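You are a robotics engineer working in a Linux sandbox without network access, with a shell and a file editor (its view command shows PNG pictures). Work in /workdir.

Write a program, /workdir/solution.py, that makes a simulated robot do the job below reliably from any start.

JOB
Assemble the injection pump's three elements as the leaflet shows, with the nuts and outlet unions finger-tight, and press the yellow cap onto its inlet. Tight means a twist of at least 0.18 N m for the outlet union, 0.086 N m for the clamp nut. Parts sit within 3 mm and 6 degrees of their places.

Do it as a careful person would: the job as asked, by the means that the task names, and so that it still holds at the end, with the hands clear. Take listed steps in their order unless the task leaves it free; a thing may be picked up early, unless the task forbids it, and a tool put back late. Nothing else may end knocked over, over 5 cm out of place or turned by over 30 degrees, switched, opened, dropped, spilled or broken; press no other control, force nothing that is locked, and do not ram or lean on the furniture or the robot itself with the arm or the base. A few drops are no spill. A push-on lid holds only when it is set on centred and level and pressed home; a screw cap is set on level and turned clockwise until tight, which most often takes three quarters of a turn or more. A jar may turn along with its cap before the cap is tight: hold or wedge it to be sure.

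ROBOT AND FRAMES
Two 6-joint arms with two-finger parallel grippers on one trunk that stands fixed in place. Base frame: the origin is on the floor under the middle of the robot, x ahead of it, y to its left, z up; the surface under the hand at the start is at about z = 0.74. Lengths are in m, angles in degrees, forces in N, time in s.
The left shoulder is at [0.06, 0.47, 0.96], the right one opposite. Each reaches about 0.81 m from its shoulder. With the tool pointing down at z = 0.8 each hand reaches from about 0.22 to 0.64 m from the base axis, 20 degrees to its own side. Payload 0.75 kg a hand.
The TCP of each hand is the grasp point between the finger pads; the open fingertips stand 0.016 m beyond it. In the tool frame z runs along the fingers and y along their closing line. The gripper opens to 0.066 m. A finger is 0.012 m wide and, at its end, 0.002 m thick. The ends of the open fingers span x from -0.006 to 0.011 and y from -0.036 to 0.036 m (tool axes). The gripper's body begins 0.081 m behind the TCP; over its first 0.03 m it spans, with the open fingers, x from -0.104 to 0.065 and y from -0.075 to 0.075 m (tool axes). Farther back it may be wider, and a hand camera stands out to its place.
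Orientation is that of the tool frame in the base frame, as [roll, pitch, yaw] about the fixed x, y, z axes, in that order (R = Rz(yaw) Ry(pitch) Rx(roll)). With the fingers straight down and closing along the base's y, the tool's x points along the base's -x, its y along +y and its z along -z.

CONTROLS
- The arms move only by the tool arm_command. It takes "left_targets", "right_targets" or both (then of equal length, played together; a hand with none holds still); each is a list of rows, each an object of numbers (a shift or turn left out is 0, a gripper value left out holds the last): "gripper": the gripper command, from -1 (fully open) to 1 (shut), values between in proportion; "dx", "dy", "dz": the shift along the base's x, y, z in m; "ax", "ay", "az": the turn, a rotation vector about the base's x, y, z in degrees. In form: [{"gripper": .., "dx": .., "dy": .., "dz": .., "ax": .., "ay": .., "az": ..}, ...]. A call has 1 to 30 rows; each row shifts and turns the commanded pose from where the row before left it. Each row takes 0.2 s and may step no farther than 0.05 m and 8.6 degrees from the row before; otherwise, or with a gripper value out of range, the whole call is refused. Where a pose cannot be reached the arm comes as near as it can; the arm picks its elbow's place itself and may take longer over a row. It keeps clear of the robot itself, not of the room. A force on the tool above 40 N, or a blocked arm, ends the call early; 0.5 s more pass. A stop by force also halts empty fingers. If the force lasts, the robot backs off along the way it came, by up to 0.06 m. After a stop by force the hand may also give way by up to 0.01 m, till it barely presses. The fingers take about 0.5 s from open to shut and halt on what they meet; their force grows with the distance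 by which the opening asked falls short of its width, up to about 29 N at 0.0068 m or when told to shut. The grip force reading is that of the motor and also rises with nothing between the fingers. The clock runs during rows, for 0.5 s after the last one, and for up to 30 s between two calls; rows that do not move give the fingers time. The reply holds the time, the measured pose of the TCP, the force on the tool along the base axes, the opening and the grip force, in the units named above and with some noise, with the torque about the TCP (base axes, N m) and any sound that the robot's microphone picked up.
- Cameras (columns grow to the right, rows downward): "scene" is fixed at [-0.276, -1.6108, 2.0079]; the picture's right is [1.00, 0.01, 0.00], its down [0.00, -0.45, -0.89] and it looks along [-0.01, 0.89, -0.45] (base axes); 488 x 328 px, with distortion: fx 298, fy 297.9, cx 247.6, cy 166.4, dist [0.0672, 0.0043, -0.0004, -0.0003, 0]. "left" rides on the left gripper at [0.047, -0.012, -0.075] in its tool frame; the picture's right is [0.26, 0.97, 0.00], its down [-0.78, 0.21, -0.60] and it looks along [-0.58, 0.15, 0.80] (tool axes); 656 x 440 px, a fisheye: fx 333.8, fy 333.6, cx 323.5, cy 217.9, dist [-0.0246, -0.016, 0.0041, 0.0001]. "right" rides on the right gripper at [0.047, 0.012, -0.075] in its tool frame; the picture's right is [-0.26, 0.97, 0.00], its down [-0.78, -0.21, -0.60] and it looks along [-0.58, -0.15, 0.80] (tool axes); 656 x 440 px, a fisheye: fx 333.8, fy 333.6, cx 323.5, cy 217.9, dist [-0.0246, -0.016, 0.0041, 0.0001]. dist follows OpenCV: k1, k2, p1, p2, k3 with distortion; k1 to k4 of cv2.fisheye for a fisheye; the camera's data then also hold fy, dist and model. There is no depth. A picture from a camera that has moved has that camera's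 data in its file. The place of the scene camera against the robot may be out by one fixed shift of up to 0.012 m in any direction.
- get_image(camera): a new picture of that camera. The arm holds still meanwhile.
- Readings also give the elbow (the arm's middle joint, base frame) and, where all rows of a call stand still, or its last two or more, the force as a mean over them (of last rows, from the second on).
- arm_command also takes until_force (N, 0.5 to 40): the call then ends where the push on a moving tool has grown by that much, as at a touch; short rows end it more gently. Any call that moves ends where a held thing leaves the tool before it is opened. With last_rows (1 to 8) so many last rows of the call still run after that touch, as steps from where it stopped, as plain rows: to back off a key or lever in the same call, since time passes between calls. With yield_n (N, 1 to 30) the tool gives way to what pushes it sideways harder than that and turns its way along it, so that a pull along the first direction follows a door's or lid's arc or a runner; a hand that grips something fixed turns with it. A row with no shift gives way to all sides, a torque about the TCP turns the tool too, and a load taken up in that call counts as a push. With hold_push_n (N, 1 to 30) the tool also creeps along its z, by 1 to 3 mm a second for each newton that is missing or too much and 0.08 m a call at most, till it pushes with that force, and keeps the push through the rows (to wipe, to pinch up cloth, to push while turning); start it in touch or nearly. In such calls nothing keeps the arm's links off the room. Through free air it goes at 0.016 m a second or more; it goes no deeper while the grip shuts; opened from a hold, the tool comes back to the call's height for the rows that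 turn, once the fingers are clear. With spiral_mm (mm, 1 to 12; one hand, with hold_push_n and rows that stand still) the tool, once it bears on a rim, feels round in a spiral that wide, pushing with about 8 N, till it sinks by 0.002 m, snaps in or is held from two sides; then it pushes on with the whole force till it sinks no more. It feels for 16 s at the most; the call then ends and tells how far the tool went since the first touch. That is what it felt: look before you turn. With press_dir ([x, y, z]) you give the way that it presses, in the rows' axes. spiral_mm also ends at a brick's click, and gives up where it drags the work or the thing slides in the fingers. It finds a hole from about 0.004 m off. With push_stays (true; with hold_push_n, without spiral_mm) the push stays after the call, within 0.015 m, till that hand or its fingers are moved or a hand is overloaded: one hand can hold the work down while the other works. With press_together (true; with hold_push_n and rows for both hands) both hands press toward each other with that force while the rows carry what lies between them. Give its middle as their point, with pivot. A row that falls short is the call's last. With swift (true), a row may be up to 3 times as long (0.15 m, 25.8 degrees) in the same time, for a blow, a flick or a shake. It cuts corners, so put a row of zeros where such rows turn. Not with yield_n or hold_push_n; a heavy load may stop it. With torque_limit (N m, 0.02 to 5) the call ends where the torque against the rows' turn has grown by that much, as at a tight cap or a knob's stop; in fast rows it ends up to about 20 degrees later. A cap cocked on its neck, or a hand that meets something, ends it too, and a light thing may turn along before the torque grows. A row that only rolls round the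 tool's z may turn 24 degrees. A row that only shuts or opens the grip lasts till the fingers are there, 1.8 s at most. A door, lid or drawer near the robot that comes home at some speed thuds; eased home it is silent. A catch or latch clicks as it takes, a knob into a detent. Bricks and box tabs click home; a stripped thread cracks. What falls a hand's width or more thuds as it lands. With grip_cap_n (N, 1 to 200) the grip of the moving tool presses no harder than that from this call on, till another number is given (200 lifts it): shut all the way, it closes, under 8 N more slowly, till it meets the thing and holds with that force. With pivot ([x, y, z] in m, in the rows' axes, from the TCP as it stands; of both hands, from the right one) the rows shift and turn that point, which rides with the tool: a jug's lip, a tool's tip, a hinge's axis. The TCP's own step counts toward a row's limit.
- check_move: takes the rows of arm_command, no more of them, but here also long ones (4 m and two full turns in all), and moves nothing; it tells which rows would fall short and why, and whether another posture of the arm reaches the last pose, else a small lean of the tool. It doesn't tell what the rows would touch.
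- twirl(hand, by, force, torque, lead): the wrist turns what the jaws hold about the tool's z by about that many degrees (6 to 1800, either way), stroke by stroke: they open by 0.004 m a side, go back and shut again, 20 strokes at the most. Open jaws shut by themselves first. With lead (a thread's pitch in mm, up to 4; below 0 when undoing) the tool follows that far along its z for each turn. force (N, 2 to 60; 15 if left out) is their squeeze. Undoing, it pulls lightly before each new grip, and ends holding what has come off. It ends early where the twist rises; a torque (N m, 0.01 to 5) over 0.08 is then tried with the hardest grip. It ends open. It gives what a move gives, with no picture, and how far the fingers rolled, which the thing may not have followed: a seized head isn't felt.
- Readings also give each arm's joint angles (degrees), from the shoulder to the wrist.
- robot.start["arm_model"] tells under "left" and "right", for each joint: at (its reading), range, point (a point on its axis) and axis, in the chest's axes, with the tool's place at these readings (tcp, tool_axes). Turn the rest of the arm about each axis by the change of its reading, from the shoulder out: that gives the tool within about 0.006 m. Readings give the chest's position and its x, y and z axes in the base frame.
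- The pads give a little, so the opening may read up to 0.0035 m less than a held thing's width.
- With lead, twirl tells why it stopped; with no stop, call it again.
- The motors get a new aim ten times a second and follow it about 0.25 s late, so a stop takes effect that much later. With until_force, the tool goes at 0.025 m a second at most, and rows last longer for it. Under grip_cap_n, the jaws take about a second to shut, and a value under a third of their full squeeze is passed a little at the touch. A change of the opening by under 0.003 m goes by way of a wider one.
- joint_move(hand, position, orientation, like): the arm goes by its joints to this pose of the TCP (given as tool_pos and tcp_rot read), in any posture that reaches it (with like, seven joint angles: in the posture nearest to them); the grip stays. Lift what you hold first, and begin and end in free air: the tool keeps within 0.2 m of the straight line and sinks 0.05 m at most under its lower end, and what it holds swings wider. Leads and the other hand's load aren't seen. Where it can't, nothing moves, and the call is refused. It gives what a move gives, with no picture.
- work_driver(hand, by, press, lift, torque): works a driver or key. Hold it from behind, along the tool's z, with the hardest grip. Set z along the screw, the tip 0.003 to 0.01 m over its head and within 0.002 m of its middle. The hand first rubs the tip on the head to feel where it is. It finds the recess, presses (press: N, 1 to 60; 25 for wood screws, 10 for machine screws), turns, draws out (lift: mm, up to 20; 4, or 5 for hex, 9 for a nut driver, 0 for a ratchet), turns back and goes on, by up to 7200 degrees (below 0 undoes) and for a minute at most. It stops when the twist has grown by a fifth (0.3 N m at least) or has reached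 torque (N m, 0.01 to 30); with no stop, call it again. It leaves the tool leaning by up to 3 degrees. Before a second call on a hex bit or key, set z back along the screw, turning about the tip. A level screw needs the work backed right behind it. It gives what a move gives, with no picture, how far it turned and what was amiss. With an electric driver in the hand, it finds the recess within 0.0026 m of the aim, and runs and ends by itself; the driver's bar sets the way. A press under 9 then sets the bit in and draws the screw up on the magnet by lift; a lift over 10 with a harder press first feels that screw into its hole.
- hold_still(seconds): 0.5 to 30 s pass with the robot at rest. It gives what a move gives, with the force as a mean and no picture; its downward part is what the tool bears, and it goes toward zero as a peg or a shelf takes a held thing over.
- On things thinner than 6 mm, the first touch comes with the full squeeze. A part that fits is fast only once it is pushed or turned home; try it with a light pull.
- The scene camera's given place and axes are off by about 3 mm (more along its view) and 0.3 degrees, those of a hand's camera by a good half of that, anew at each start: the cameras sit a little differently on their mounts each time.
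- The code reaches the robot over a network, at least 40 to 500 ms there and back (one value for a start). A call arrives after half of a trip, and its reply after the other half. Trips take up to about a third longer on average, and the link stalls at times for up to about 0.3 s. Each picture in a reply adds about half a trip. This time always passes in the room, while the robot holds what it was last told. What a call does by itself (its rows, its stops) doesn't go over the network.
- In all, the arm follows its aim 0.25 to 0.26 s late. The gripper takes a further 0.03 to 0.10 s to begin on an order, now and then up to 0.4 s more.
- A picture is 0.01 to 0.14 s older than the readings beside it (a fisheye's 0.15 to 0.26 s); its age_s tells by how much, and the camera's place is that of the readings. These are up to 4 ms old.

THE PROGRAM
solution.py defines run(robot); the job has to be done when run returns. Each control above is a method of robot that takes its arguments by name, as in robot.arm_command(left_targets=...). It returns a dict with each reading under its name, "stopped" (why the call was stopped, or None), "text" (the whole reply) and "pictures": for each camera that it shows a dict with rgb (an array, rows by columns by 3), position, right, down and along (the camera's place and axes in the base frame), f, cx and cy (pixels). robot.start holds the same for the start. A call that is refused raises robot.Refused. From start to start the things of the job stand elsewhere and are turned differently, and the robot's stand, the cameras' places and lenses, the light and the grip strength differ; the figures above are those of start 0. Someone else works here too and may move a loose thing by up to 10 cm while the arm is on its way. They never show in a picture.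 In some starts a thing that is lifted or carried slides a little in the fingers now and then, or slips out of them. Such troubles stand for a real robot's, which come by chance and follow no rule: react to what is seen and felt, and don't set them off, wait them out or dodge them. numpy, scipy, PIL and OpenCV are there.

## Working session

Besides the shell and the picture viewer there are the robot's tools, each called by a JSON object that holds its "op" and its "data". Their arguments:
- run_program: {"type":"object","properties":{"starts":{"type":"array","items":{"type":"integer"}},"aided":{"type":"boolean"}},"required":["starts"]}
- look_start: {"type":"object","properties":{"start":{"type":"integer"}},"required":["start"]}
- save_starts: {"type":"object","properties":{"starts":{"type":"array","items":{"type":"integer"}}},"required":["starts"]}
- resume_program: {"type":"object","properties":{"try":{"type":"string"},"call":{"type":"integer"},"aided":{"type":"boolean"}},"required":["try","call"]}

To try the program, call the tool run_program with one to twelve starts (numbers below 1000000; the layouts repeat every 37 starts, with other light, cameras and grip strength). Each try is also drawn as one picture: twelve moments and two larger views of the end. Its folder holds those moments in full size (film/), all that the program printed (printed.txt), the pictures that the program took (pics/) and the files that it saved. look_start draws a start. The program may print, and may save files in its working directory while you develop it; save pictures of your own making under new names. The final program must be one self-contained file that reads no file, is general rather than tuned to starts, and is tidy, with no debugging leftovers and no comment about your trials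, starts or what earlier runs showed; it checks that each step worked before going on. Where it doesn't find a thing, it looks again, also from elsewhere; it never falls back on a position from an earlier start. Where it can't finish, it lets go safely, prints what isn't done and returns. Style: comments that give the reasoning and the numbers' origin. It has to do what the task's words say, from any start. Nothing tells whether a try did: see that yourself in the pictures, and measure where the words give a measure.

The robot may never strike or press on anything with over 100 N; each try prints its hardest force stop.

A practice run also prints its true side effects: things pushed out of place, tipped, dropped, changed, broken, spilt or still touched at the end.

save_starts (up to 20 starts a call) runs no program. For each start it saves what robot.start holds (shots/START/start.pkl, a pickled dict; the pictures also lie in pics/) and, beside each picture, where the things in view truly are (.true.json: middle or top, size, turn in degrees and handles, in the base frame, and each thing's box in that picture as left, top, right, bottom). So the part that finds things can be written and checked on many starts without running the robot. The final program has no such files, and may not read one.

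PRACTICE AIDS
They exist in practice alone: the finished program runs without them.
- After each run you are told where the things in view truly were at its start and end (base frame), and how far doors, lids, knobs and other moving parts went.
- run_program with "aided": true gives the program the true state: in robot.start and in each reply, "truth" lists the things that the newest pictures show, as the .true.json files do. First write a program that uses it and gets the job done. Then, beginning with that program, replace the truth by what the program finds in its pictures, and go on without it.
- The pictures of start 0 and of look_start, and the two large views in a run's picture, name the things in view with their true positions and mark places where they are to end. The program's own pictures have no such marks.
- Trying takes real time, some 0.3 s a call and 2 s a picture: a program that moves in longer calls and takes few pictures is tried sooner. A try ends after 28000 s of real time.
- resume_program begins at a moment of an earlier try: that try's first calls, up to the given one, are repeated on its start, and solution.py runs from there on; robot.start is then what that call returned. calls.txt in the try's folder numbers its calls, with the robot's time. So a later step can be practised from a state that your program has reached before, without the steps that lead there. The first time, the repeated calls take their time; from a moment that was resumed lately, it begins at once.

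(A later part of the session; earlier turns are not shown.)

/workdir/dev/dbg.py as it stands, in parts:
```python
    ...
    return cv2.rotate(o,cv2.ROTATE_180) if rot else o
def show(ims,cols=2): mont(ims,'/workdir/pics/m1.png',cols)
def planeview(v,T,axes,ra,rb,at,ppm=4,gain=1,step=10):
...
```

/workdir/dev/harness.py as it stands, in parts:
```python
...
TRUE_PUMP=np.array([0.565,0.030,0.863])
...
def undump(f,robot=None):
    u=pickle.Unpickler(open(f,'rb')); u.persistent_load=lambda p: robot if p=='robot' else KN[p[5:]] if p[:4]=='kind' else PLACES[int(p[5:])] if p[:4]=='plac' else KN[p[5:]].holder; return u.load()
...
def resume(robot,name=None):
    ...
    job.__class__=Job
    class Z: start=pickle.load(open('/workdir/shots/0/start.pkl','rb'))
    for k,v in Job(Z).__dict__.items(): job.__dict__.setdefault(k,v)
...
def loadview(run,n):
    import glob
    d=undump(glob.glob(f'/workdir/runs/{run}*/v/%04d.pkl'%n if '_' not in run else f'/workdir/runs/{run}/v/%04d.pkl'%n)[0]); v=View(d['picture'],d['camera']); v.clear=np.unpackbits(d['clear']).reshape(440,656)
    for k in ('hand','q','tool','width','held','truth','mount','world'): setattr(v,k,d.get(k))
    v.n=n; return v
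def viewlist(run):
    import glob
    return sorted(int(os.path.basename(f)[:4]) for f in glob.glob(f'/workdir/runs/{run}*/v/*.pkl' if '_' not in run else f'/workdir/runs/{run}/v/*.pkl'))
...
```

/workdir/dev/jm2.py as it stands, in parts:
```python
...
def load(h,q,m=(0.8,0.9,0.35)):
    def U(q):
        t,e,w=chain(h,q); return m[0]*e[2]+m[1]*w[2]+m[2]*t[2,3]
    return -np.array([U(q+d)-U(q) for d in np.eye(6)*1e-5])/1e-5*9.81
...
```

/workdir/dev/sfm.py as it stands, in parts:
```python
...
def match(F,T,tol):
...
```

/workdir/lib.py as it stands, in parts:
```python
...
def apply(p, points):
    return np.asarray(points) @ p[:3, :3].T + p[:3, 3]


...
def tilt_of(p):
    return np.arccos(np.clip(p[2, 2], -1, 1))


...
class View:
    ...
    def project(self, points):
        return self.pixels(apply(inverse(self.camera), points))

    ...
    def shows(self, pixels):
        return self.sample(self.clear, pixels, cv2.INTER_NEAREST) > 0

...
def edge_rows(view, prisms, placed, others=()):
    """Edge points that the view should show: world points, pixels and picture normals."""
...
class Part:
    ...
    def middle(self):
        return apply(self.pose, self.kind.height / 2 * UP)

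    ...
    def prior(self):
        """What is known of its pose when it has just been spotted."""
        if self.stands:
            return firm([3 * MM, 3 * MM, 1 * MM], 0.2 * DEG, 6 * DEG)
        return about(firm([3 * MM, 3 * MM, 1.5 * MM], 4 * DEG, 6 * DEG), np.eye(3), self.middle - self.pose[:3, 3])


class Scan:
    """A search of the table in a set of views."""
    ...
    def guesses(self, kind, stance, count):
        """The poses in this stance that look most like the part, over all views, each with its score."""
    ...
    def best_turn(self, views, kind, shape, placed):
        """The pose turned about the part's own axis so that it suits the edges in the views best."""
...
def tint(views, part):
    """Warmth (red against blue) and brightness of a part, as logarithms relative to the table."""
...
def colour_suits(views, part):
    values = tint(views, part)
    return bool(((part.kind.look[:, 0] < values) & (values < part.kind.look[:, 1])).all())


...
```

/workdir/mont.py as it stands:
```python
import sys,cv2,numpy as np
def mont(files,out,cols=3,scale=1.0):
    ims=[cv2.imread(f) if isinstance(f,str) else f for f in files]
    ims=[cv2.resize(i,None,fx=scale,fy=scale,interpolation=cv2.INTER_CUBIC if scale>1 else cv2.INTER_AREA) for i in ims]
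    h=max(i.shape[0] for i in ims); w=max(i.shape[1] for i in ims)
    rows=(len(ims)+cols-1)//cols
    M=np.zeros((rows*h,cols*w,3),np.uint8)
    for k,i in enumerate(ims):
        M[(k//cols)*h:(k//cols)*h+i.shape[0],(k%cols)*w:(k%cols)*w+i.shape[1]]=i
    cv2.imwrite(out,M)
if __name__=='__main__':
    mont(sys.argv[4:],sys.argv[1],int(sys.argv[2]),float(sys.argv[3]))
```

```bash
cd /workdir/runs; for n in 10 ; do echo "#### $n"; grep -A400 -E "^[0-9]+ ----- clamp nut at y = -90" 039_start$n/notes.txt | grep -v -E "hone|  at |pump \[" | cut -c1-170 | head -130; done; sed -n 1,400p 039_start9/notes.txt | grep -A22 -E "^339 closed" | cut -c1-170;  grep -B8 -A22 -E "union is no longer" 039_start9/notes.txt | cut -c1-170
```

```text
#### 10
482 ----- clamp nut at y = -90 mm
482 plan 9.24
482 fetch right clamp nut 9.24 35.00 40.34 0.0057 0.0179
485 inspect [-0.8 -0.8 0.4 0.0 0.0 -7.1] 0.77 133 T[-107.9 -24.3 0.4] y-123 t0 z-123
489 closed 13.10 [0.2 -1.0 1.3 -0.5 -0.1 0.0]
492 in hand [0.0 -0.1 0.3 -0.5 0.6 -1.6] 0.72 233 T[-108.0 -23.3 -39.6] y-123 t0 z-123
496 in hand [0.1 -0.1 0.0 0.0 -1.1 -1.3] 0.79 233 T-
503 == ck p04 call 503 t 1040.60 wall 2283
503 ----- clamp nut at y = 90 mm
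503 plan -inf
503 fetch right clamp nut 12.84 15.00 60.34 0.0060 0.0179
506 inspect [-1.0 0.2 0.2 0.0 0.0 -0.2] 0.60 144 T[1.5 -0.5 0.4] y-123 t0 z-123
509 closed 0.20 [-0.6 -0.5 1.1 0.1 0.5 0.1]
509 TROUBLE lib.Trouble: the jaws did not close on the clamp nut as they should ['mount', 'attempt', 'bring', 'fetch']
509 == ck trouble509 call 509 t 1063.50 wall 2324
523   candidate clamp nut 0.95 [543.3 -373.3 745.4] 0.0037 T[2.0 -0.7 0.2] y-109 t0 z-123
523 found clamp nut 0.95 [543.3 -373.3 745.4]
523   candidate clamp nut 0.94 [540.7 -373.4 745.4] 177.55 T[4.5 -0.6 0.2] y-109 t0 z-123
523   candidate clamp nut 0.59 [483.2 -311.5 747.9] 103.07 T[61.7 -62.8 -2.3] y-109 t0 z-123
523   candidate clamp nut 0.56 [475.8 -220.4 747.8] 105.42 T--
523   candidate clamp nut 0.55 [482.7 -273.0 747.8] 102.83 T[62.0 -101.3 -2.2] y-109 t0 z-123
523 plan -inf
523 fetch right clamp nut 12.88 15.00 60.34 0.0037 0.0179
526 inspect [0.0 -0.4 -0.1 0.0 0.0 -0.9] 0.60 143 T[1.9 -0.3 0.3] y-109 t0 z-123
529 closed 13.40 [-0.7 -0.1 1.0 -0.4 0.4 0.2]
532 in hand [-0.4 0.1 0.5 0.0 0.1 0.2] 0.69 234 T[2.1 0.1 -0.4] y-109 t0 z-84
535 in hand [0.2 0.3 -0.7 0.4 0.3 -0.3] 0.62 222 T[1.2 -0.9 -2.3] y-61 t0 z-96
537 down [0.5 1.7 1.7 0.5 -0.2 0.0]
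540 plan 10.80
541 fetch left clamp nut 10.80 20.00 -29.66 0.00 0.0179
544 inspect [1.1 -0.7 0.3 0.0 0.0 2.2] 0.59 141 T[-0.7 0.0 0.2] y-61 t0 z-123
548 closed 13.20 [0.3 0.2 1.1 -0.4 -0.2 -0.3]
551 in hand [-0.4 0.5 0.6 0.3 1.0 -0.6] 0.62 215 T[-0.2 0.3 -0.9] y-59 t1 z-83
552 !! arm_command thud None []
552 DROP clamp nut [566.4 116.3 939.2]
552 TROUBLE lib.Trouble: practice drop ['mount', 'attempt', 'insert', 'insert', 'travel', 'follow']
552 == ck trouble552 call 552 t 1150.70 wall 2443
592   candidate clamp nut 0.85 [406.7 38.1 744.7] 0.0075 T[-0.9 0.1 1.1] y-21 t0 z-123
592 found clamp nut 0.85 [406.7 38.1 744.7]
592 plan 10.65
593 fetch left clamp nut 10.65 20.00 -29.66 0.0075 0.0179
596 inspect [0.3 -0.2 0.4 0.0 0.0 2.2] 0.68 141 T[-1.2 0.2 0.7] y-21 t0 z-123
599 closed 13.20 [-0.7 -0.7 1.2 0.2 0.2 -0.2]
602 in hand [-1.1 0.2 1.6 -0.9 0.3 0.1] 0.69 219 T[0.2 0.5 -1.7] y-22 t1 z-84
606 in hand [-0.2 0.0 0.1 -0.4 0.4 0.5] 0.72 218 T[1.3 -0.6 -2.4] y-31 t1 z33
615 == ck p05 call 615 t 1249.80 wall 2582
615 ----- valve seat at y = -50 mm
615 plan 9.49
615 fetch left valve seat 9.49 45.00 -39.66 0.0039 0.0179
618 inspect [0.5 0.2 0.1 0.0 0.0 0.0] 0.74 152 T[-0.5 -0.5 -1.1] y-93 t0 z-123
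621 closed 13.00 [-1.1 0.4 0.6 0.0 0.2 0.2]
624 in hand [0.0 0.0 0.9 0.2 -0.3 0.0] 0.64 239 T[1.2 -0.6 -1.9] y-94 t0 z-84
628 in hand [0.1 -0.1 -0.1 -0.1 -0.1 0.0] 0.62 239 T[-0.2 0.2 -1.3] y-153 t0 z33
636 locate [0.1 0.6 0.0 0.0 -0.1 0.0] 0.77 74 T[-0.1 0.7 -1.4] y-153 t0 z11
636 == ck p06 call 636 t 1288.20 wall 2637
636 ----- valve seat at y = 0 mm
636 plan 10.44
636 fetch left valve seat 10.44 35.00 -39.66 0.0112 0.0179
639 inspect [0.4 -0.6 0.7 0.0 0.0 0.0] 0.67 150 T[-0.8 0.0 -1.1] y-115 t0 z-123
643 closed 13.70 [-0.2 0.6 0.1 0.6 0.0 0.2]
646 in hand [-0.1 1.1 0.0 1.5 -0.1 0.2] 0.57 235 T[-0.4 -0.4 -1.3] y-116 t1 z-84
650 in hand [-0.1 0.2 0.1 -0.1 -0.5 0.0] 0.69 235 T[-0.7 -0.2 -1.2] y-96 t1 z30
661 locate [-0.1 0.1 0.2 -0.5 0.1 0.0] 0.73 80 T[0.4 -0.5 -1.1] y-96 t0 z11
661 == ck p07 call 661 t 1329.00 wall 2692
661 == ck p08 call 661 t 1329.00 wall 2692
661 ----- delivery valve at y = -50 mm
661 plan 6.76
661 fetch left delivery valve 6.76 45.00 -39.66 0.0038 0.0179
664 inspect [1.1 0.0 0.2 0.0 0.0 0.0] 0.62 63 T[-0.5 -0.2 -0.3] y-90 t0 z-117
669 closed 10.40 [0.0 0.2 0.4 -0.4 0.4 -0.5]
672 in hand [0.1 0.2 0.5 0.4 -0.6 0.0] 0.71 131 T[0.5 -0.1 -0.5] y-90 t1 z-77
676 in hand [-0.4 0.2 0.1 0.1 0.0 0.0] 0.54 132 T[-0.4 -0.1 -0.6] y-139 t1 z41
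687 locate [-0.2 -0.3 0.5 -0.4 -1.0 0.0] 0.55 62 T[0.8 -1.0 -0.6] y-140 t0 z19
690 locate [-0.2 0.0 0.0 0.1 -0.2 0.0] 0.55 41 T[-0.6 -1.1 -0.2] y-140 t0 z19
693 locate [-0.1 -0.3 0.3 0.4 -0.2 0.0] 0.68 40 T[0.1 -0.7 -0.3] y-140 t0 z19
693 == ck p09 call 693 t 1383.10 wall 2761
693 ----- delivery valve at y = 0 mm
693 plan 7.89
693 fetch left delivery valve 7.89 35.00 -39.66 0.0059 0.0179
696 inspect [0.5 0.0 0.2 0.0 0.0 0.0] 0.67 63 T[-0.3 -0.1 -0.4] y-90 t0 z-117
700 closed 10.60 [-0.3 0.4 0.6 0.0 0.0 -0.3]
703 in hand [0.1 0.1 0.6 0.1 -0.4 0.0] 0.65 126 T[0.9 0.0 -1.1] y-90 t0 z-78
704 DROP delivery valve [570.4 96.0 992.7]
704 TROUBLE lib.Trouble: practice drop ['mount', 'attempt', 'insert', 'insert', 'travel', 'follow']
704 == ck trouble704 call 704 t 1405.00 wall 2783
744   candidate delivery valve 0.54 [479.7 -247.1 745.6] 78.49 T--
744   candidate delivery valve 0.53 [480.0 -272.4 745.6] 78.44 T--
744   candidate delivery valve 0.52 [480.2 -310.3 745.6] 78.69 T--
782 plan 7.86
783 fetch left delivery valve 7.86 30.00 -39.66 0.0040 0.0179
786 inspect [0.5 -0.1 0.2 0.0 0.0 0.0] 0.69 60 T[0.6 -0.4 -0.9] y-90 t0 z-117
791 closed 10.60 [-1.1 0.4 0.5 -0.1 -0.1 -0.1]
794 in hand [0.7 -0.4 0.7 -1.2 -2.0 -0.1] 0.64 122 T[0.7 -0.5 -0.5] y-91 t3 z-78
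798 in hand [-0.1 0.1 0.0 -0.3 -0.4 0.0] 0.49 124 T[0.6 -0.2 -1.6] y-160 t1 z44
802   rubbed [-0.4 0.0 1.0 0.0 0.1]
808 locate [0.3 0.3 0.6 -0.1 -0.5 0.0] 0.55 62 T[0.8 -0.6 -1.0] y-159 t0 z19
339 closed 14.90 [-0.5 -0.2 0.9 0.1 0.4 0.1]
342 in hand [-1.4 -0.1 -7.4 0.0 0.0 -0.1] 0.37 94 T[1.2 0.3 8.6] y-80 t1 z-83
346 in hand [0.2 0.4 -1.8 0.0 0.0 -0.4] 0.36 100 T[0.9 -0.4 -0.7] y19 t74 z-98
347 hone [1.4 0.9 -0.2 0.2 0.1 -0.6]
348 hone [0.5 0.6 -0.2 0.3 0.0 -0.3]
349 down [1.5 1.6 4.3 0.4 -0.1 0.2]
366   candidate clamp nut 0.57 [505.3 362.6 745.3] 179.11 T--
366   candidate clamp nut 0.55 [482.2 272.9 748.6] 102.34 T--
366   candidate clamp nut 0.54 [573.8 351.7 745.5] 0.0004 T--
366   candidate clamp nut 0.49 [506.4 360.0 745.5] 0.0021 T--
430   candidate clamp nut 0.63 [482.3 271.9 748.4] 102.02 T--
430 found clamp nut 0.63 [482.3 271.9 748.4]
430   candidate clamp nut 0.59 [482.4 315.2 747.7] 101.93 T--
430 plan -inf
431 fetch left clamp nut -14.60 75.00 179.59 102.02 103.93
435 inspect [-0.7 -0.6 0.3 0.4 -2.2 0.0] 0.58 139 T-
436 hone [2.2 -3.1 -4.1 0.0 0.1 -0.1]
437 hone [2.2 -3.2 -3.9 0.1 0.1 0.0]
438 !! arm_command None stopped in row 1 (left hand): the force on the tool passed its limit at 41 N (the readings are from after the stop); the commanded pose is now the
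438 TROUBLE lib.Trouble: stopped in row 1 (left hand): the force on the tool passed its limit at 41 N (the readings are from after the stop); the commanded pose is now th
438 == ck trouble438 call 438 t 930.60 wall 1453
441 plan -inf
441 fetch left clamp nut -14.25 75.00 179.59 104.26 103.93
914 hone [-7.0 0.8 -9.5 -0.8 0.7 0.2]
915 hone [-6.7 1.5 -6.8 -0.5 0.5 0.2]
916 hone [-6.7 1.5 -6.8 -0.5 0.6 0.3]
917 hone [-6.8 1.2 -6.7 -0.5 0.5 0.5]
919 down [9.3 3.5 11.1 1.1 -1.1 -0.4]
922 plan 4.61
923 fetch left outlet union 4.61 35.00 -40.41 0.00 0.07
926 inspect [4.4 -4.2 -0.3 0.0 0.0 -3.2] 0.12 254 T[-41.7 -24.0 -16.0] y-62 t90 z-130
926 TROUBLE lib.Trouble: the outlet union is no longer where it was ['mount', 'attempt', 'bring', 'fetch', 'inspect']
926 == ck trouble926 call 926 t 1926.40 wall 3078
941   candidate outlet union 0.63 [350.4 -3.8 754.5] 89.83 T[1.4 -0.6 -1.7] y-62 t90 z-130
967   candidate outlet union 0.64 [350.4 -3.4 754.4] 91.08 T[1.5 -1.0 -1.6] y-62 t90 z-130
1005   candidate outlet union 0.64 [350.4 -3.4 754.4] 91.08 T[1.5 -1.0 -1.6] y-62 t90 z-130
1005 found outlet union 0.64 [350.4 -3.4 754.4]
1005 plan -1.58
1005 fetch right outlet union 11.47 25.00 59.59 0.0291 0.07
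1008 inspect [1.2 0.3 -1.1 0.0 0.0 -0.1] 0.68 237 T[0.1 0.3 1.5] y-74 t0 z-123
1009 hone [1.2 0.5 -0.4 -0.2 -0.1 -0.4]
1010 hone [-0.2 0.9 -0.8 -0.2 0.0 0.1]
1012 closed 25.40 [0.5 -0.8 1.1 0.2 -0.2 -0.1]
1015 in hand [0.6 0.6 0.1 0.3 0.1 0.2] 0.59 361 T[0.3 0.1 2.0] y-73 t0 z-84
1018 in hand [-0.1 -0.1 0.1 0.1 -0.2 0.1] 0.57 361 T[0.5 -1.1 -1.0] y-60 t0 z-90
1019 hone [0.6 0.2 -0.3 0.1 0.1 0.0]
1020 down [0.7 1.0 1.1 0.2 -0.4 0.2]
1023 plan 4.64
1024 fetch left outlet union 4.64 35.00 -40.41 0.00 0.07
1027 inspect [-1.5 -3.6 0.5 0.0 0.0 -0.4] 0.71 252 T[1.4 2.1 -0.8] y-60 t0 z-123
1028 hone [0.9 -2.1 0.4 -0.2 -0.3 -0.4]
1029 hone [-0.4 -0.5 -0.6 0.1 0.1 -0.1]
1031 closed 25.50 [0.1 0.4 0.7 -0.1 0.0 0.0]
1034 in hand [-0.1 0.2 0.3 0.1 0.1 0.5] 0.62 406 T[0.9 1.5 -0.2] y-60 t0 z-85
```

```bash
cd /workdir/dev; cat > fs.py <<'EOF'
# helpers for search tests on stored hunts
from harness import *
import harness
from dbg import overlay
class Z: start=pickle.load(open('/workdir/shots/0/start.pkl','rb'))
def hunt_views(run,a,b): return [loadview(run,n) for n in viewlist(run) if a<n<=b]
def bench(run,ck):
    n,B=undump(f'/workdir/runs/{run}/ck_{ck}.pkl',None); return B
def to_base(B,p): return apply(B.pump,np.array(p)-TRUE_PUMP)
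def crops(V,spot,count=8,half=60,k=2.5,bodies=()):
    vs=sorted((v for v in V if v.shows(v.project(spot[None]))[0]),key=lambda v:np.linalg.norm(v.camera[:3,3]-spot))[:count]; ims=[]
    for v in vs:
        c=v.project(spot[None])[0].astype(int); im=cv2.copyMakeBorder(v.rgb,half,half,half,half,cv2.BORDER_CONSTANT)[c[1]:c[1]+2*half,c[0]:c[0]+2*half]
        im=cv2.resize(np.ascontiguousarray(im[:,:,::-1]),None,fx=k,fy=k,interpolation=cv2.INTER_CUBIC)
        for pr,T in bodies:
            for p in (edge_rows(v,pr,T)[1]-c+half+0.5)*k-0.5: cv2.circle(im,tuple(np.rint(p).astype(int)),1,(0,0,255),-1)
        im=np.ascontiguousarray(im[::-1,::-1]); cv2.putText(im,'%d %.0f'%(v.n,1000*np.linalg.norm(v.camera[:3,3]-spot)),(3,14),0,0.5,(0,255,255),1); ims.append(im)
    return ims
def save(ims,cols=4,f='/workdir/pics/m1.png'):
    ims=list(ims)
    while len(ims)%cols: ims.append(ims[0]*0)
    cv2.imwrite(f,np.vstack([np.hstack(ims[i:i+cols]) for i in range(0,len(ims),cols)]))
def truths(V,name):
    T={}
    for v in V:
        for t in v.truth or []:
            if name in t['name']: T[tuple(t['centre'])]=t
    return list(T.values())
EOF
cat > t56.py <<'EOF'
from fs import *
ims=[]
for run,a,b,ck in (('039_start12',161,239,'trouble239'),('039_start6',137,216,'trouble137'),('039_start4',135,213,'trouble135'),('039_start2',85,163,'trouble85')):
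    V=hunt_views(run,a,b); B=bench(run,ck); T=[t for t in truths(V,'barrel') if t['centre'][2]<0.8 and t['tilt']>10]; print(run,len(V),[(t['centre'],t['yaw'],t['tilt']) for t in T])
    ims+=(crops(V,to_base(B,T[-1]['centre']),4)+[np.zeros((300,300,3),np.uint8)]*4)[:4]
save(ims)
EOF
python3 t56.py
```

```text
039_start12 24 [([0.673, 0.21, 0.755], 129.0, 82)]
039_start6 24 [([0.598, 0.339, 0.77], -109.0, 180)]
039_start4 24 [([0.731, 0.174, 0.755], -103.0, 82)]
039_start2 23 [([0.755, -0.308, 0.755], -82.0, 82)]
```

View /workdir/pics/m1.png

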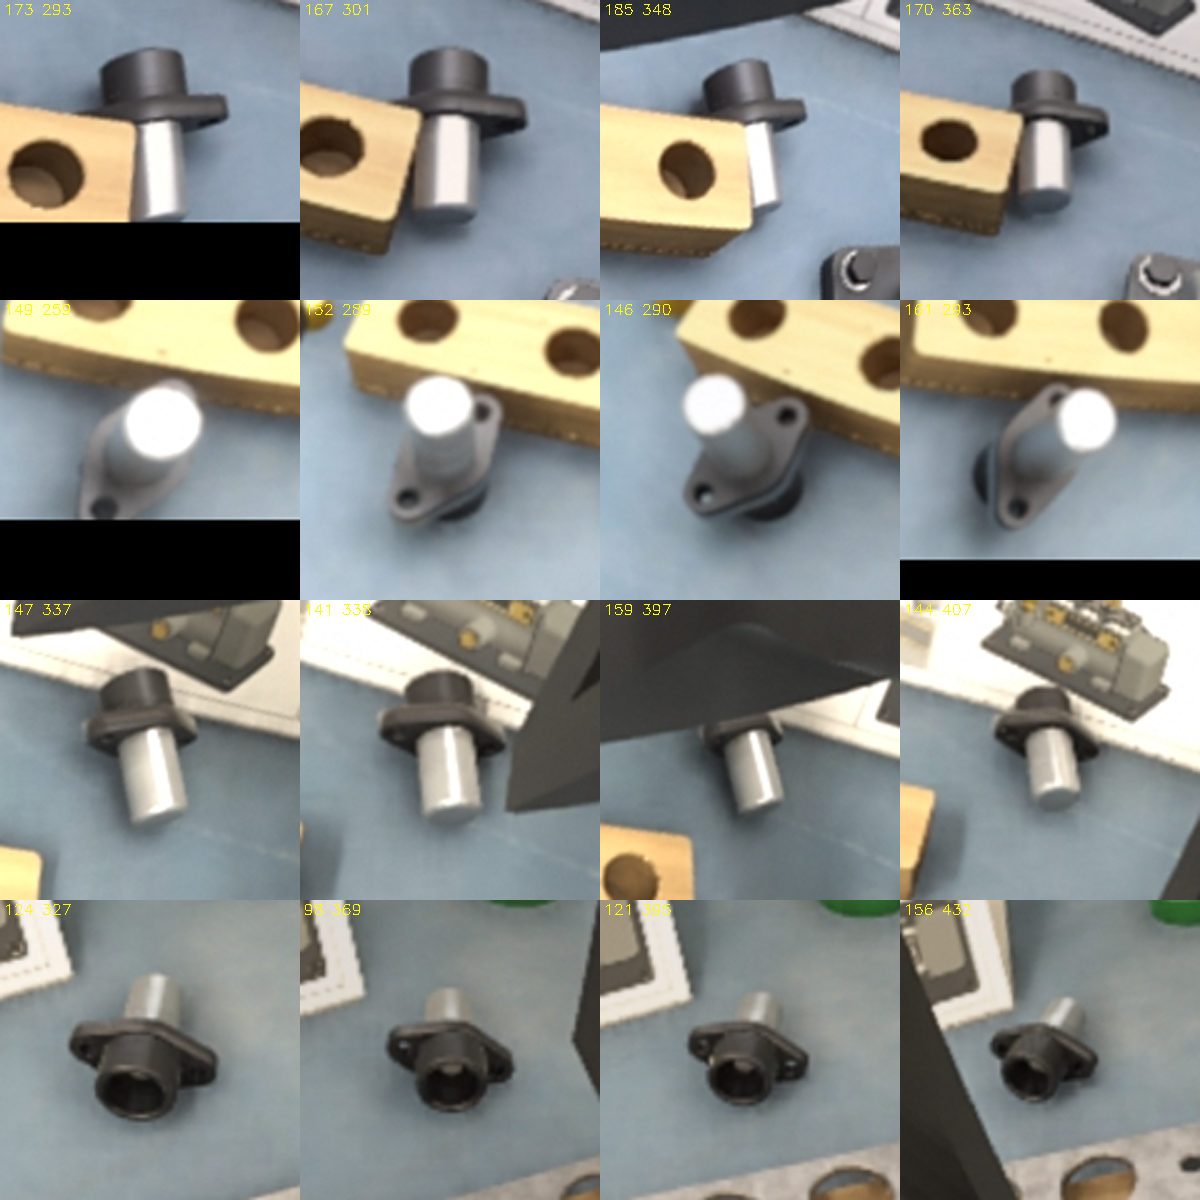

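```bash
cd /workdir/dev; cat > t57.py <<'EOF'
from fs import *
for run,a,b,ck in (('039_start12',161,239,'trouble239'),('039_start6',137,216,'trouble137'),('039_start4',135,213,'trouble135'),('039_start2',85,163,'trouble85')):
    V=hunt_views(run,a,b); B=bench(run,ck); T=[t for t in truths(V,'barrel') if t['centre'][2]<0.8 and t['tilt']>10]; c=to_base(B,T[-1]['centre']); K=BARREL
    S=Scan(V,B.pump,c[:2]-0.06,c[:2]+0.06); print(run,c*1000)
    for st in K.stances[1:]:
      for score,placed in S.guesses(K,st,3):
        part=Part(K,placed)
        views = sorted((view for view in V if view.shows(view.project(part.middle[None]))[0]),key=lambda view: np.linalg.norm(view.camera[:3, 3] - part.middle))[:3]
        fit = Fit(views, K.shape, S.best_turn(views[:2], K, K.shape, placed), part.prior(),S.others, reaches=(4, 3, 2))
        print('  %3.0f'%(tilt_of(st)/DEG),'%.2f'%score,(part.middle-c)*1000,placed[:3,2],np.array(tint(views,part)),colour_suits(views,part),'%.2f'%fit.match,fit.count)
EOF
python3 t57.py
```

```text
039_start12 [676.03 206.71 755.19]
   82 0.25 [ 2.5   2.5  -0.17] [0.99 0.09 0.14] [ 0.25 -0.38] False 0.46 452
   82 0.13 [-12.5   22.5   -0.17] [ 0.16 -0.98  0.14] [0.58 0.24] False 0.38 453
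   82 0.12 [-10.    35.    -0.17] [ 0.08 -0.99  0.14] [0.65 0.22] False 0.26 453
039_start6 [594.26 345.04 769.39]
   82 0.13 [ 22.5  -42.5  -14.37] [-0.19  0.97  0.14] [ 0.26 -0.7 ] False 0.27 472
   82 0.13 [ 50.    22.5  -14.37] [0.06 0.99 0.14] [0.51 0.27] False 0.30 485
   82 0.12 [ 22.5   12.5  -14.37] [-0.12 -0.98  0.14] [ 0.29 -0.6 ] False 0.28 400
    0 0.13 [-2.5   0.    0.61] [0. 0. 1.] [ 0.19 -0.35] False 0.26 488
  180 0.24 [-2.5   0.    0.61] [ 0. -0. -1.] [ 0.19 -0.66] False 0.54 454
  180 0.08 [32.5  37.5   0.61] [ 0. -0. -1.] [ 0.52 -0.28] False 0.21 479
039_start4 [733.08 169.87 754.32]
   82 0.23 [-2.5  0.   0.7] [0.96 0.26 0.14] [ 0.26 -0.58] False 0.63 332
   82 0.13 [-27.5  -2.5   0.7] [-0.99 -0.04  0.14] [ 0.03 -0.31] False 0.15 470
   82 0.12 [ -0.  -22.5   0.7] [-0.5   0.86  0.14] [ 0.22 -0.13] False 0.33 342
039_start2 [ 759.12 -307.41  755.48]
   82 0.15 [ 5.    0.   -0.46] [-0.95  0.29  0.14] [ 0.23 -0.88] True 0.55 450
   82 0.12 [60.   55.   -0.46] [ 0.16 -0.98  0.14] [0.17 0.38] False 0.31 394
   82 0.07 [ 12.5  -20.    -0.46] [-0.95  0.29  0.14] [ 0.19 -0.5 ] False 0.23 368
```

```bash
cd /workdir/runs; python3 - <<'EOF'
import re,glob
for f in sorted(glob.glob('03[89]_start*/notes.txt')):
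    cur='';k=0
    for l in open(f):
        w=l.split()
        if len(w)>2 and w[1]=='fetch': cur=' '.join(w[2:5]); k=0
        m=re.match(r'\d+ in hand \[(.*?)\] (\S+) (\S+) (.*)',l)
        if m:
            k+=1; d=list(map(float,m[1].split()))
            t=re.match(r'T\[(.*?)\]',m[4]); t=list(map(float,t[1].split())) if t else [0,0,0]
            if abs(d[2])>2.0 or max(map(abs,d[3:5]))>3.5 or (4<abs(t[2])<20) or float(m[2])<0.45: print(f[:11],cur,k,l.strip()[:120])
EOF
```

```text
038_start1/ right clamp nut 1 197 in hand [0.1 -0.2 -0.2 -0.7 0.3 -1.1] 0.36 176 T[-10.4 -42.7 -37.2] y-89 t0 z-123
038_start1/ left valve seat 1 1118 in hand [-1.9 -0.1 2.1 0.5 -0.4 0.0] 0.67 201 T[-2.0 -0.7 -1.1] y-117 t1 z-86
038_start1/ left delivery valve 1 1189 in hand [0.4 0.2 0.2 0.3 -0.3 0.0] 0.44 83 T[-2.3 -0.3 1.9] y-90 t0 z-78
038_start1/ right delivery spring 1 1319 in hand [0.5 1.3 -0.4 3.0 -1.5 -0.2] 0.31 84 T[-2.3 -2.3 1.4] y-83 t1 z-77
038_start10 left barrel 9.92 2 176 in hand [1.5 -0.7 -0.5 -1.1 -1.7 1.8] 0.26 331 T[-0.9 0.3 -3.2] y-90 t1 z3
038_start11 right delivery spring 1 633 in hand [0.2 0.7 -0.4 1.7 -0.8 0.0] 0.41 84 T[1.4 2.1 1.8] y-85 t0 z-78
038_start11 right delivery spring 1 660 in hand [0.1 -0.5 -0.3 -0.4 -0.6 0.3] 0.35 92 T[0.5 1.3 2.5] y-89 t2 z-77
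038_start11 right delivery spring 1 682 in hand [0.1 0.0 0.3 -0.1 -0.1 0.0] 0.35 78 T[-0.6 0.7 0.6] y-99 t0 z-78
038_start11 left outlet union 4 1094 in hand [-1.3 1.2 -0.3 2.8 3.6 0.3] 0.44 341 T[-0.6 0.5 0.4] y-161 t5 z62
038_start12 right outlet union 1 2161 in hand [0.0 1.0 -0.1 1.2 0.6 0.0] 0.23 251 T[-1.7 -8.0 -29.7] y-113 t4 z-113
038_start12 right outlet union 2 2165 in hand [0.4 0.0 0.6 0.6 -1.3 0.1] 0.29 239 T[-5.0 -6.0 -30.6] y-131 t4 z57
038_start12 right outlet union 3 2180 in hand [-0.7 0.4 0.0 1.6 0.1 -0.4] 0.27 255 T[-0.3 -0.7 -25.4] y-128 t3 z24
038_start12 right outlet union 4 2195 in hand [-0.4 0.7 -0.1 1.1 0.4 -1.0] 0.25 243 T[-0.9 -1.2 -25.0] y-128 t0 z40
038_start12 right outlet union 5 2209 in hand [0.1 1.0 -0.3 1.7 0.4 -0.1] 0.23 255 T[0.1 -0.2 -25.5] y-122 t5 z-120
038_start12 right outlet union 4 2749 in hand [-1.0 -0.9 0.3 -1.1 1.0 0.1] 0.43 364 T[0.2 0.0 -1.6] y-139 t1 z63
038_start2/ right delivery spring 1 637 in hand [0.1 0.0 -0.2 0.2 -0.4 0.0] 0.33 79 T[-0.7 -0.1 0.4] y-90 t1 z-75
038_start2/ left outlet union 3 1359 in hand [-1.6 1.5 0.6 1.9 1.9 0.1] 0.44 325 T[-0.1 -1.1 -1.2] y79 t5 z63
038_start2/ left outlet union 4 1373 in hand [0.0 0.1 -0.1 0.4 0.3 0.2] 0.43 324 T[0.5 -0.9 -0.5] y80 t3 z63
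038_start2/ left outlet union 5 1385 in hand [0.3 -0.2 -0.2 0.3 0.1 0.2] 0.42 321 T[-0.5 2.0 -0.4] y66 t2 z-95
038_start3/ right clamp plate 1 176 in hand [1.0 -0.6 -1.4 -1.1 0.1 -1.7] 0.07 773 T[0.3 0.0 -5.1] y-93 t20 z-113
038_start3/ right delivery spring 1 947 in hand [0.2 0.0 -0.4 0.8 -0.6 -0.1] 0.39 76 T[-0.9 0.1 2.5] y-90 t0 z-77
038_start3/ left outlet union 1 998 in hand [0.1 0.1 -0.2 0.8 0.0 0.1] 0.31 332 T[-1.8 1.2 1.7] y-72 t0 z-84
038_start3/ left outlet union 1 1176 in hand [0.0 0.2 -0.7 0.9 0.2 -0.4] 0.31 330 T[-1.2 1.4 1.9] y-71 t0 z-85
038_start3/ left outlet union 5 1220 in hand [0.0 0.2 0.1 0.4 0.1 0.1] 0.44 332 T[-2.2 2.2 -0.6] y-61 t3 z-96
038_start3/ left outlet union 1 1316 in hand [1.5 -2.5 0.2 -1.7 -0.8 0.5] 0.44 318 T[-2.1 1.9 -0.8] y-61 t1 z-84
038_start3/ left outlet union 1 1452 in hand [0.6 -0.9 -0.3 1.2 0.7 -0.3] 0.38 331 T[-2.4 1.8 -0.7] y-61 t0 z-85
038_start3/ left outlet union 5 1499 in hand [0.4 -0.3 -0.1 0.4 -0.4 -0.1] 0.44 343 T[-1.9 2.6 -1.3] y-61 t2 z-94
038_start3/ left outlet union 1 1591 in hand [1.5 -2.2 0.0 -1.7 -1.2 0.1] 0.44 324 T[-2.2 1.6 -0.8] y-61 t0 z-84
038_start3/ left dust cap 1 1736 in hand [-0.1 0.2 -0.5 -1.0 -0.6 0.0] 0.16 77 T[0.3 0.5 6.2] y-152 t29 z-82
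038_start4/ right clamp plate 1 169 in hand [0.2 -0.2 -0.7 -0.7 0.5 -0.2] 0.0543 778 T[-0.2 -1.0 -6.7] y-93 t20 z-113
038_start4/ left delivery valve 2 1389 in hand [0.2 0.0 -0.3 0.9 -0.3 0.3] 0.33 78 T[0.1 1.3 -1.2] y-79 t8 z-95
038_start4/ left delivery valve 1 1515 in hand [0.1 0.4 -0.6 0.6 -0.5 0.0] 0.35 79 T[2.2 -0.5 0.1] y-90 t3 z-78
038_start4/ left delivery valve 2 1519 in hand [-0.4 0.9 0.1 2.0 0.5 -0.1] 0.37 77 T[0.0 -0.5 -0.3] y-67 t3 z41
038_start4/ left outlet union 4 2376 in hand [-0.3 0.3 -0.1 0.9 1.0 0.1] 0.42 347 T[-0.5 -0.2 -0.2] y-160 t4 z63
038_start4/ left outlet union 5 2393 in hand [0.0 0.1 -0.4 2.3 1.6 0.2] 0.44 330 T[-0.4 1.8 0.0] y-174 t2 z-92
038_start4/ left outlet union 2 2491 in hand [-0.3 0.3 -0.1 0.1 0.1 0.5] 0.37 331 T[-0.7 -0.6 -3.1] y-101 t1 z64
038_start4/ left outlet union 5 2528 in hand [0.5 -0.7 -0.3 2.3 1.6 0.0] 0.43 333 T[-1.2 3.1 0.7] y-114 t3 z-92
038_start4/ left outlet union 3 2641 in hand [-0.6 0.1 0.2 -0.6 0.1 -0.1] 0.41 337 T[-0.3 -0.8 -0.8] y-160 t3 z63
038_start4/ left outlet union 4 2651 in hand [0.0 -0.1 0.0 0.4 0.5 -0.2] 0.44 347 T[-0.1 -0.5 -0.4] y-160 t3 z63
038_start4/ left outlet union 5 2663 in hand [0.0 0.1 0.0 0.4 0.2 -0.1] 0.43 347 T[0.0 2.2 -0.7] y-174 t3 z-92
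038_start5/ left barrel 9.94 1 84 in hand [3.6 -2.6 -0.7 -2.8 -3.6 4.6] 0.70 316 T[0.4 -0.2 -1.1] y-86 t4 z-84
038_start5/ right clamp nut 5 432 in hand [-0.5 -0.3 0.3 -1.7 1.7 -0.5] 0.44 169 T[-0.6 -0.7 -2.6] y58 t3 z-94
038_start5/ right clamp nut 2 513 in hand [-0.5 -0.4 0.2 -1.2 1.7 -0.2] 0.42 169 T[0.0 0.1 -2.9] y39 t3 z34
038_start5/ right delivery spring 1 1155 in hand [0.2 0.0 -0.6 0.8 -0.8 0.1] 0.44 85 T[0.0 0.3 1.3] y-78 t0 z-78
038_start5/ left outlet union 3 1397 in hand [-1.0 0.8 0.6 0.5 0.6 0.2] 0.43 320 T[0.6 -0.3 -1.1] y-101 t3 z63
038_start5/ left outlet union 4 1410 in hand [-1.4 1.2 0.6 1.2 1.1 0.2] 0.42 330 T[1.1 0.0 -1.1] y-100 t4 z63
038_start6/ right delivery spring 1 1441 in hand [-0.8 -0.3 -0.3 -0.5 1.9 -0.1] 0.41 84 T[-2.1 1.2 0.1] y-83 t0 z-75
038_start6/ right delivery spring 2 1445 in hand [0.1 0.3 2.0 0.6 -0.2 -0.1] 0.44 106 T[2.9 2.5 -0.4] y-41 t19 z56
038_start7/ left valve seat 1 440 in hand [-0.3 -0.1 0.6 0.7 1.2 0.0] 0.33 204 T[0.3 -1.1 -1.0] y-89 t0 z-85
038_start7/ left delivery valve 1 537 in hand [0.1 0.1 -0.7 0.1 -0.2 0.0] 0.39 77 T[0.1 0.2 0.9] y-90 t0 z-77
038_start8/ left outlet union 3 2058 in hand [0.6 -0.6 0.1 -0.8 -1.0 0.4] 0.43 327 T[-0.3 1.2 -0.8] y-41 t3 z63
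038_start8/ left outlet union 5 2088 in hand [0.0 0.1 -0.3 0.6 0.4 0.1] 0.40 328 T[-0.3 1.2 0.4] y-54 t5 z-93
038_start8/ left outlet union 5 2226 in hand [-0.1 0.2 0.1 0.1 0.0 -0.3] 0.42 324 T[-0.3 0.8 0.1] y-114 t3 z-92
038_start9/ right delivery spring 1 605 in hand [0.2 0.1 -0.5 1.2 -1.1 0.0] 0.26 93 T[1.5 0.8 3.1] y-104 t3 z-76
038_start9/ right outlet union 3 1739 in hand [0.2 0.3 0.1 0.3 0.0 0.4] 0.44 332 T[-1.2 0.2 -1.2] y-75 t2 z63
039_start1/ left valve seat 1 398 in hand [-1.6 -0.6 2.5 -0.3 -0.4 0.0] 0.68 245 T[-2.0 -0.6 -2.0] y-94 t0 z-84
039_start1/ right delivery spring 1 605 in hand [-0.6 0.2 2.2 1.1 3.1 -0.1] 0.68 132 T[-1.3 0.1 0.5] y-93 t1 z-79
039_start11 left clamp nut 1 340 in hand [-0.5 1.3 2.9 0.5 0.2 -0.1] 0.67 232 T[-0.7 0.1 -1.3] y-69 t1 z-82
039_start3/ left delivery valve 1 436 in hand [0.7 -0.6 1.5 -0.2 -1.2 0.1] 0.44 128 T[1.7 -1.3 -0.4] y-84 t4 z-79
039_start3/ right delivery spring 2 539 in hand [-1.1 -0.9 0.5 -2.7 4.1 -0.5] 0.74 129 T[-0.2 0.5 -0.5] y-46 t3 z50
039_start5/ left barrel 10.80 2 114 in hand [-0.9 0.4 -3.3 0.3 0.8 1.5] 0.59 347 T[-0.2 -0.8 0.0] y-88 t1 z3
039_start7/ left clamp nut 1 341 in hand [-0.1 0.2 2.3 -0.6 -0.3 0.3] 0.71 232 T[-0.5 -0.7 -1.0] y-61 t1 z-82
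039_start9/ right clamp nut 1 342 in hand [-1.4 -0.1 -7.4 0.0 0.0 -0.1] 0.37 94 T[1.2 0.3 8.6] y-80 t1 z-83
039_start9/ right clamp nut 2 346 in hand [0.2 0.4 -1.8 0.0 0.0 -0.4] 0.36 100 T[0.9 -0.4 -0.7] y19 t74 z-98
```

```bash
cd /workdir/runs; python3 - <<'EOF'
import pickle,sys,numpy as np
sys.path[:0]=['/workdir','/workdir/dev']
for run,c in (('038_start10',84),('038_start5',105),('038_start5',1619),('039_start12',134)):
    L=pickle.load(open(run+'/log.pkl','rb'))
    print(run)
    for n,name,k,r,dt in L:
        if c-4<=n<=c+1:
            h='left'
            print('  ',n,name,[(a,len(b)) for a,b in k.items() if 'targets' in a],r.get('t'),r.get(h+'_tool_pos'),r.get(h+'_grip_width'),r.get(h+'_gripper_force'),r.get('heard'),(r.get('stopped') or '')[:30])
    name='barrel' if c<1000 else 'union'
    seen=set()
    for n,nm,k,r,dt in L:
        if c<n<c+200:
            for t in r.get('truth') or []:
                if name in t['name'] and t['tilt']>5 and tuple(t['centre']) not in seen: seen.add(tuple(t['centre'])); print('    ',n,t['centre'],t['tilt'])
EOF
```

```text
038_start10
   80 arm_command [('left_targets', 1)] 128.6 [0.6377, 0.3547, 0.805] 0.0284 32.8 None 
   81 arm_command [('left_targets', 17)] 132.6 [0.6368, 0.3563, 0.8408] 0.0284 33.0 None 
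   82 joint_move [] 133.4 [0.6364, 0.3568, 0.8402] 0.0284 32.5 None 
   83 get_image [] None None None None None 
   84 arm_command [('left_targets', 25)] 136.9 [0.6396, 0.1957, 0.9845] 0.0 25.6 None stopped in row 14 (left hand):
   85 joint_move [] 137.7 [0.6395, 0.1959, 0.9841] 0.0 26.2 None 
     85 [0.711, 0.327, 0.755] 82
038_start5
   101 get_image [] None None None None None 
   102 arm_command [('left_targets', 15)] 186.5 [0.6459, 0.3052, 0.8095] 0.0436 0.0 None 
   103 joint_move [] 187.5 [0.6448, 0.3052, 0.8089] 0.0436 0.2 None 
   104 arm_command [('left_targets', 1)] 188.6 [0.6459, 0.3058, 0.8092] 0.0292 33.1 None 
   105 arm_command [('left_targets', 17)] 191.9 [0.6461, 0.3051, 0.8442] 0.0002 26.1 None stopped in row 14 (left hand):
   106 joint_move [] 192.9 [0.6457, 0.3051, 0.8438] 0.0002 26.1 None 
038_start5
   1615 arm_command [('left_targets', 1)] 2970.0 [0.3804, 0.0272, 0.7808] 0.0253 33.2 None 
   1616 arm_command [('left_targets', 17)] 2974.2 [0.3793, 0.0274, 0.8182] 0.0253 32.6 None 
   1617 joint_move [] 2975.1 [0.3796, 0.0261, 0.8187] 0.0253 33.1 None 
   1618 get_image [] None None None None None 
   1619 arm_command [('left_targets', 21)] 2978.5 [0.464, 0.0115, 0.9359] 0.0 26.1 None stopped in row 12 (left hand):
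   1620 joint_move [] 2979.5 [0.4629, 0.0109, 0.9352] 0.0 25.7 None 
     1620 [0.431, 0.103, 0.753] 90
     1620 [0.444, 0.019, 0.753] 90
039_start12
   130 get_image [] None None None None None 
   131 arm_command [('left_targets', 15)] 239.5 [0.6393, 0.2366, 0.8008] 0.0438 0.0 None 
   132 joint_move [] 240.3 [0.6397, 0.2371, 0.8006] 0.0438 0.0 None 
   133 arm_command [('left_targets', 1)] 241.9 [0.6391, 0.2372, 0.8009] 0.029 32.7 None 
   134 arm_command [('left_targets', 17)] 246.1 [0.6418, 0.2398, 0.8428] 0.0002 25.4 None stopped in row 17 (left hand):
   135 joint_move [] 247.0 [0.6421, 0.2404, 0.8426] 0.0002 25.3 None 
     161 [0.673, 0.207, 0.757] 81
     162 [0.673, 0.21, 0.755] 82
```

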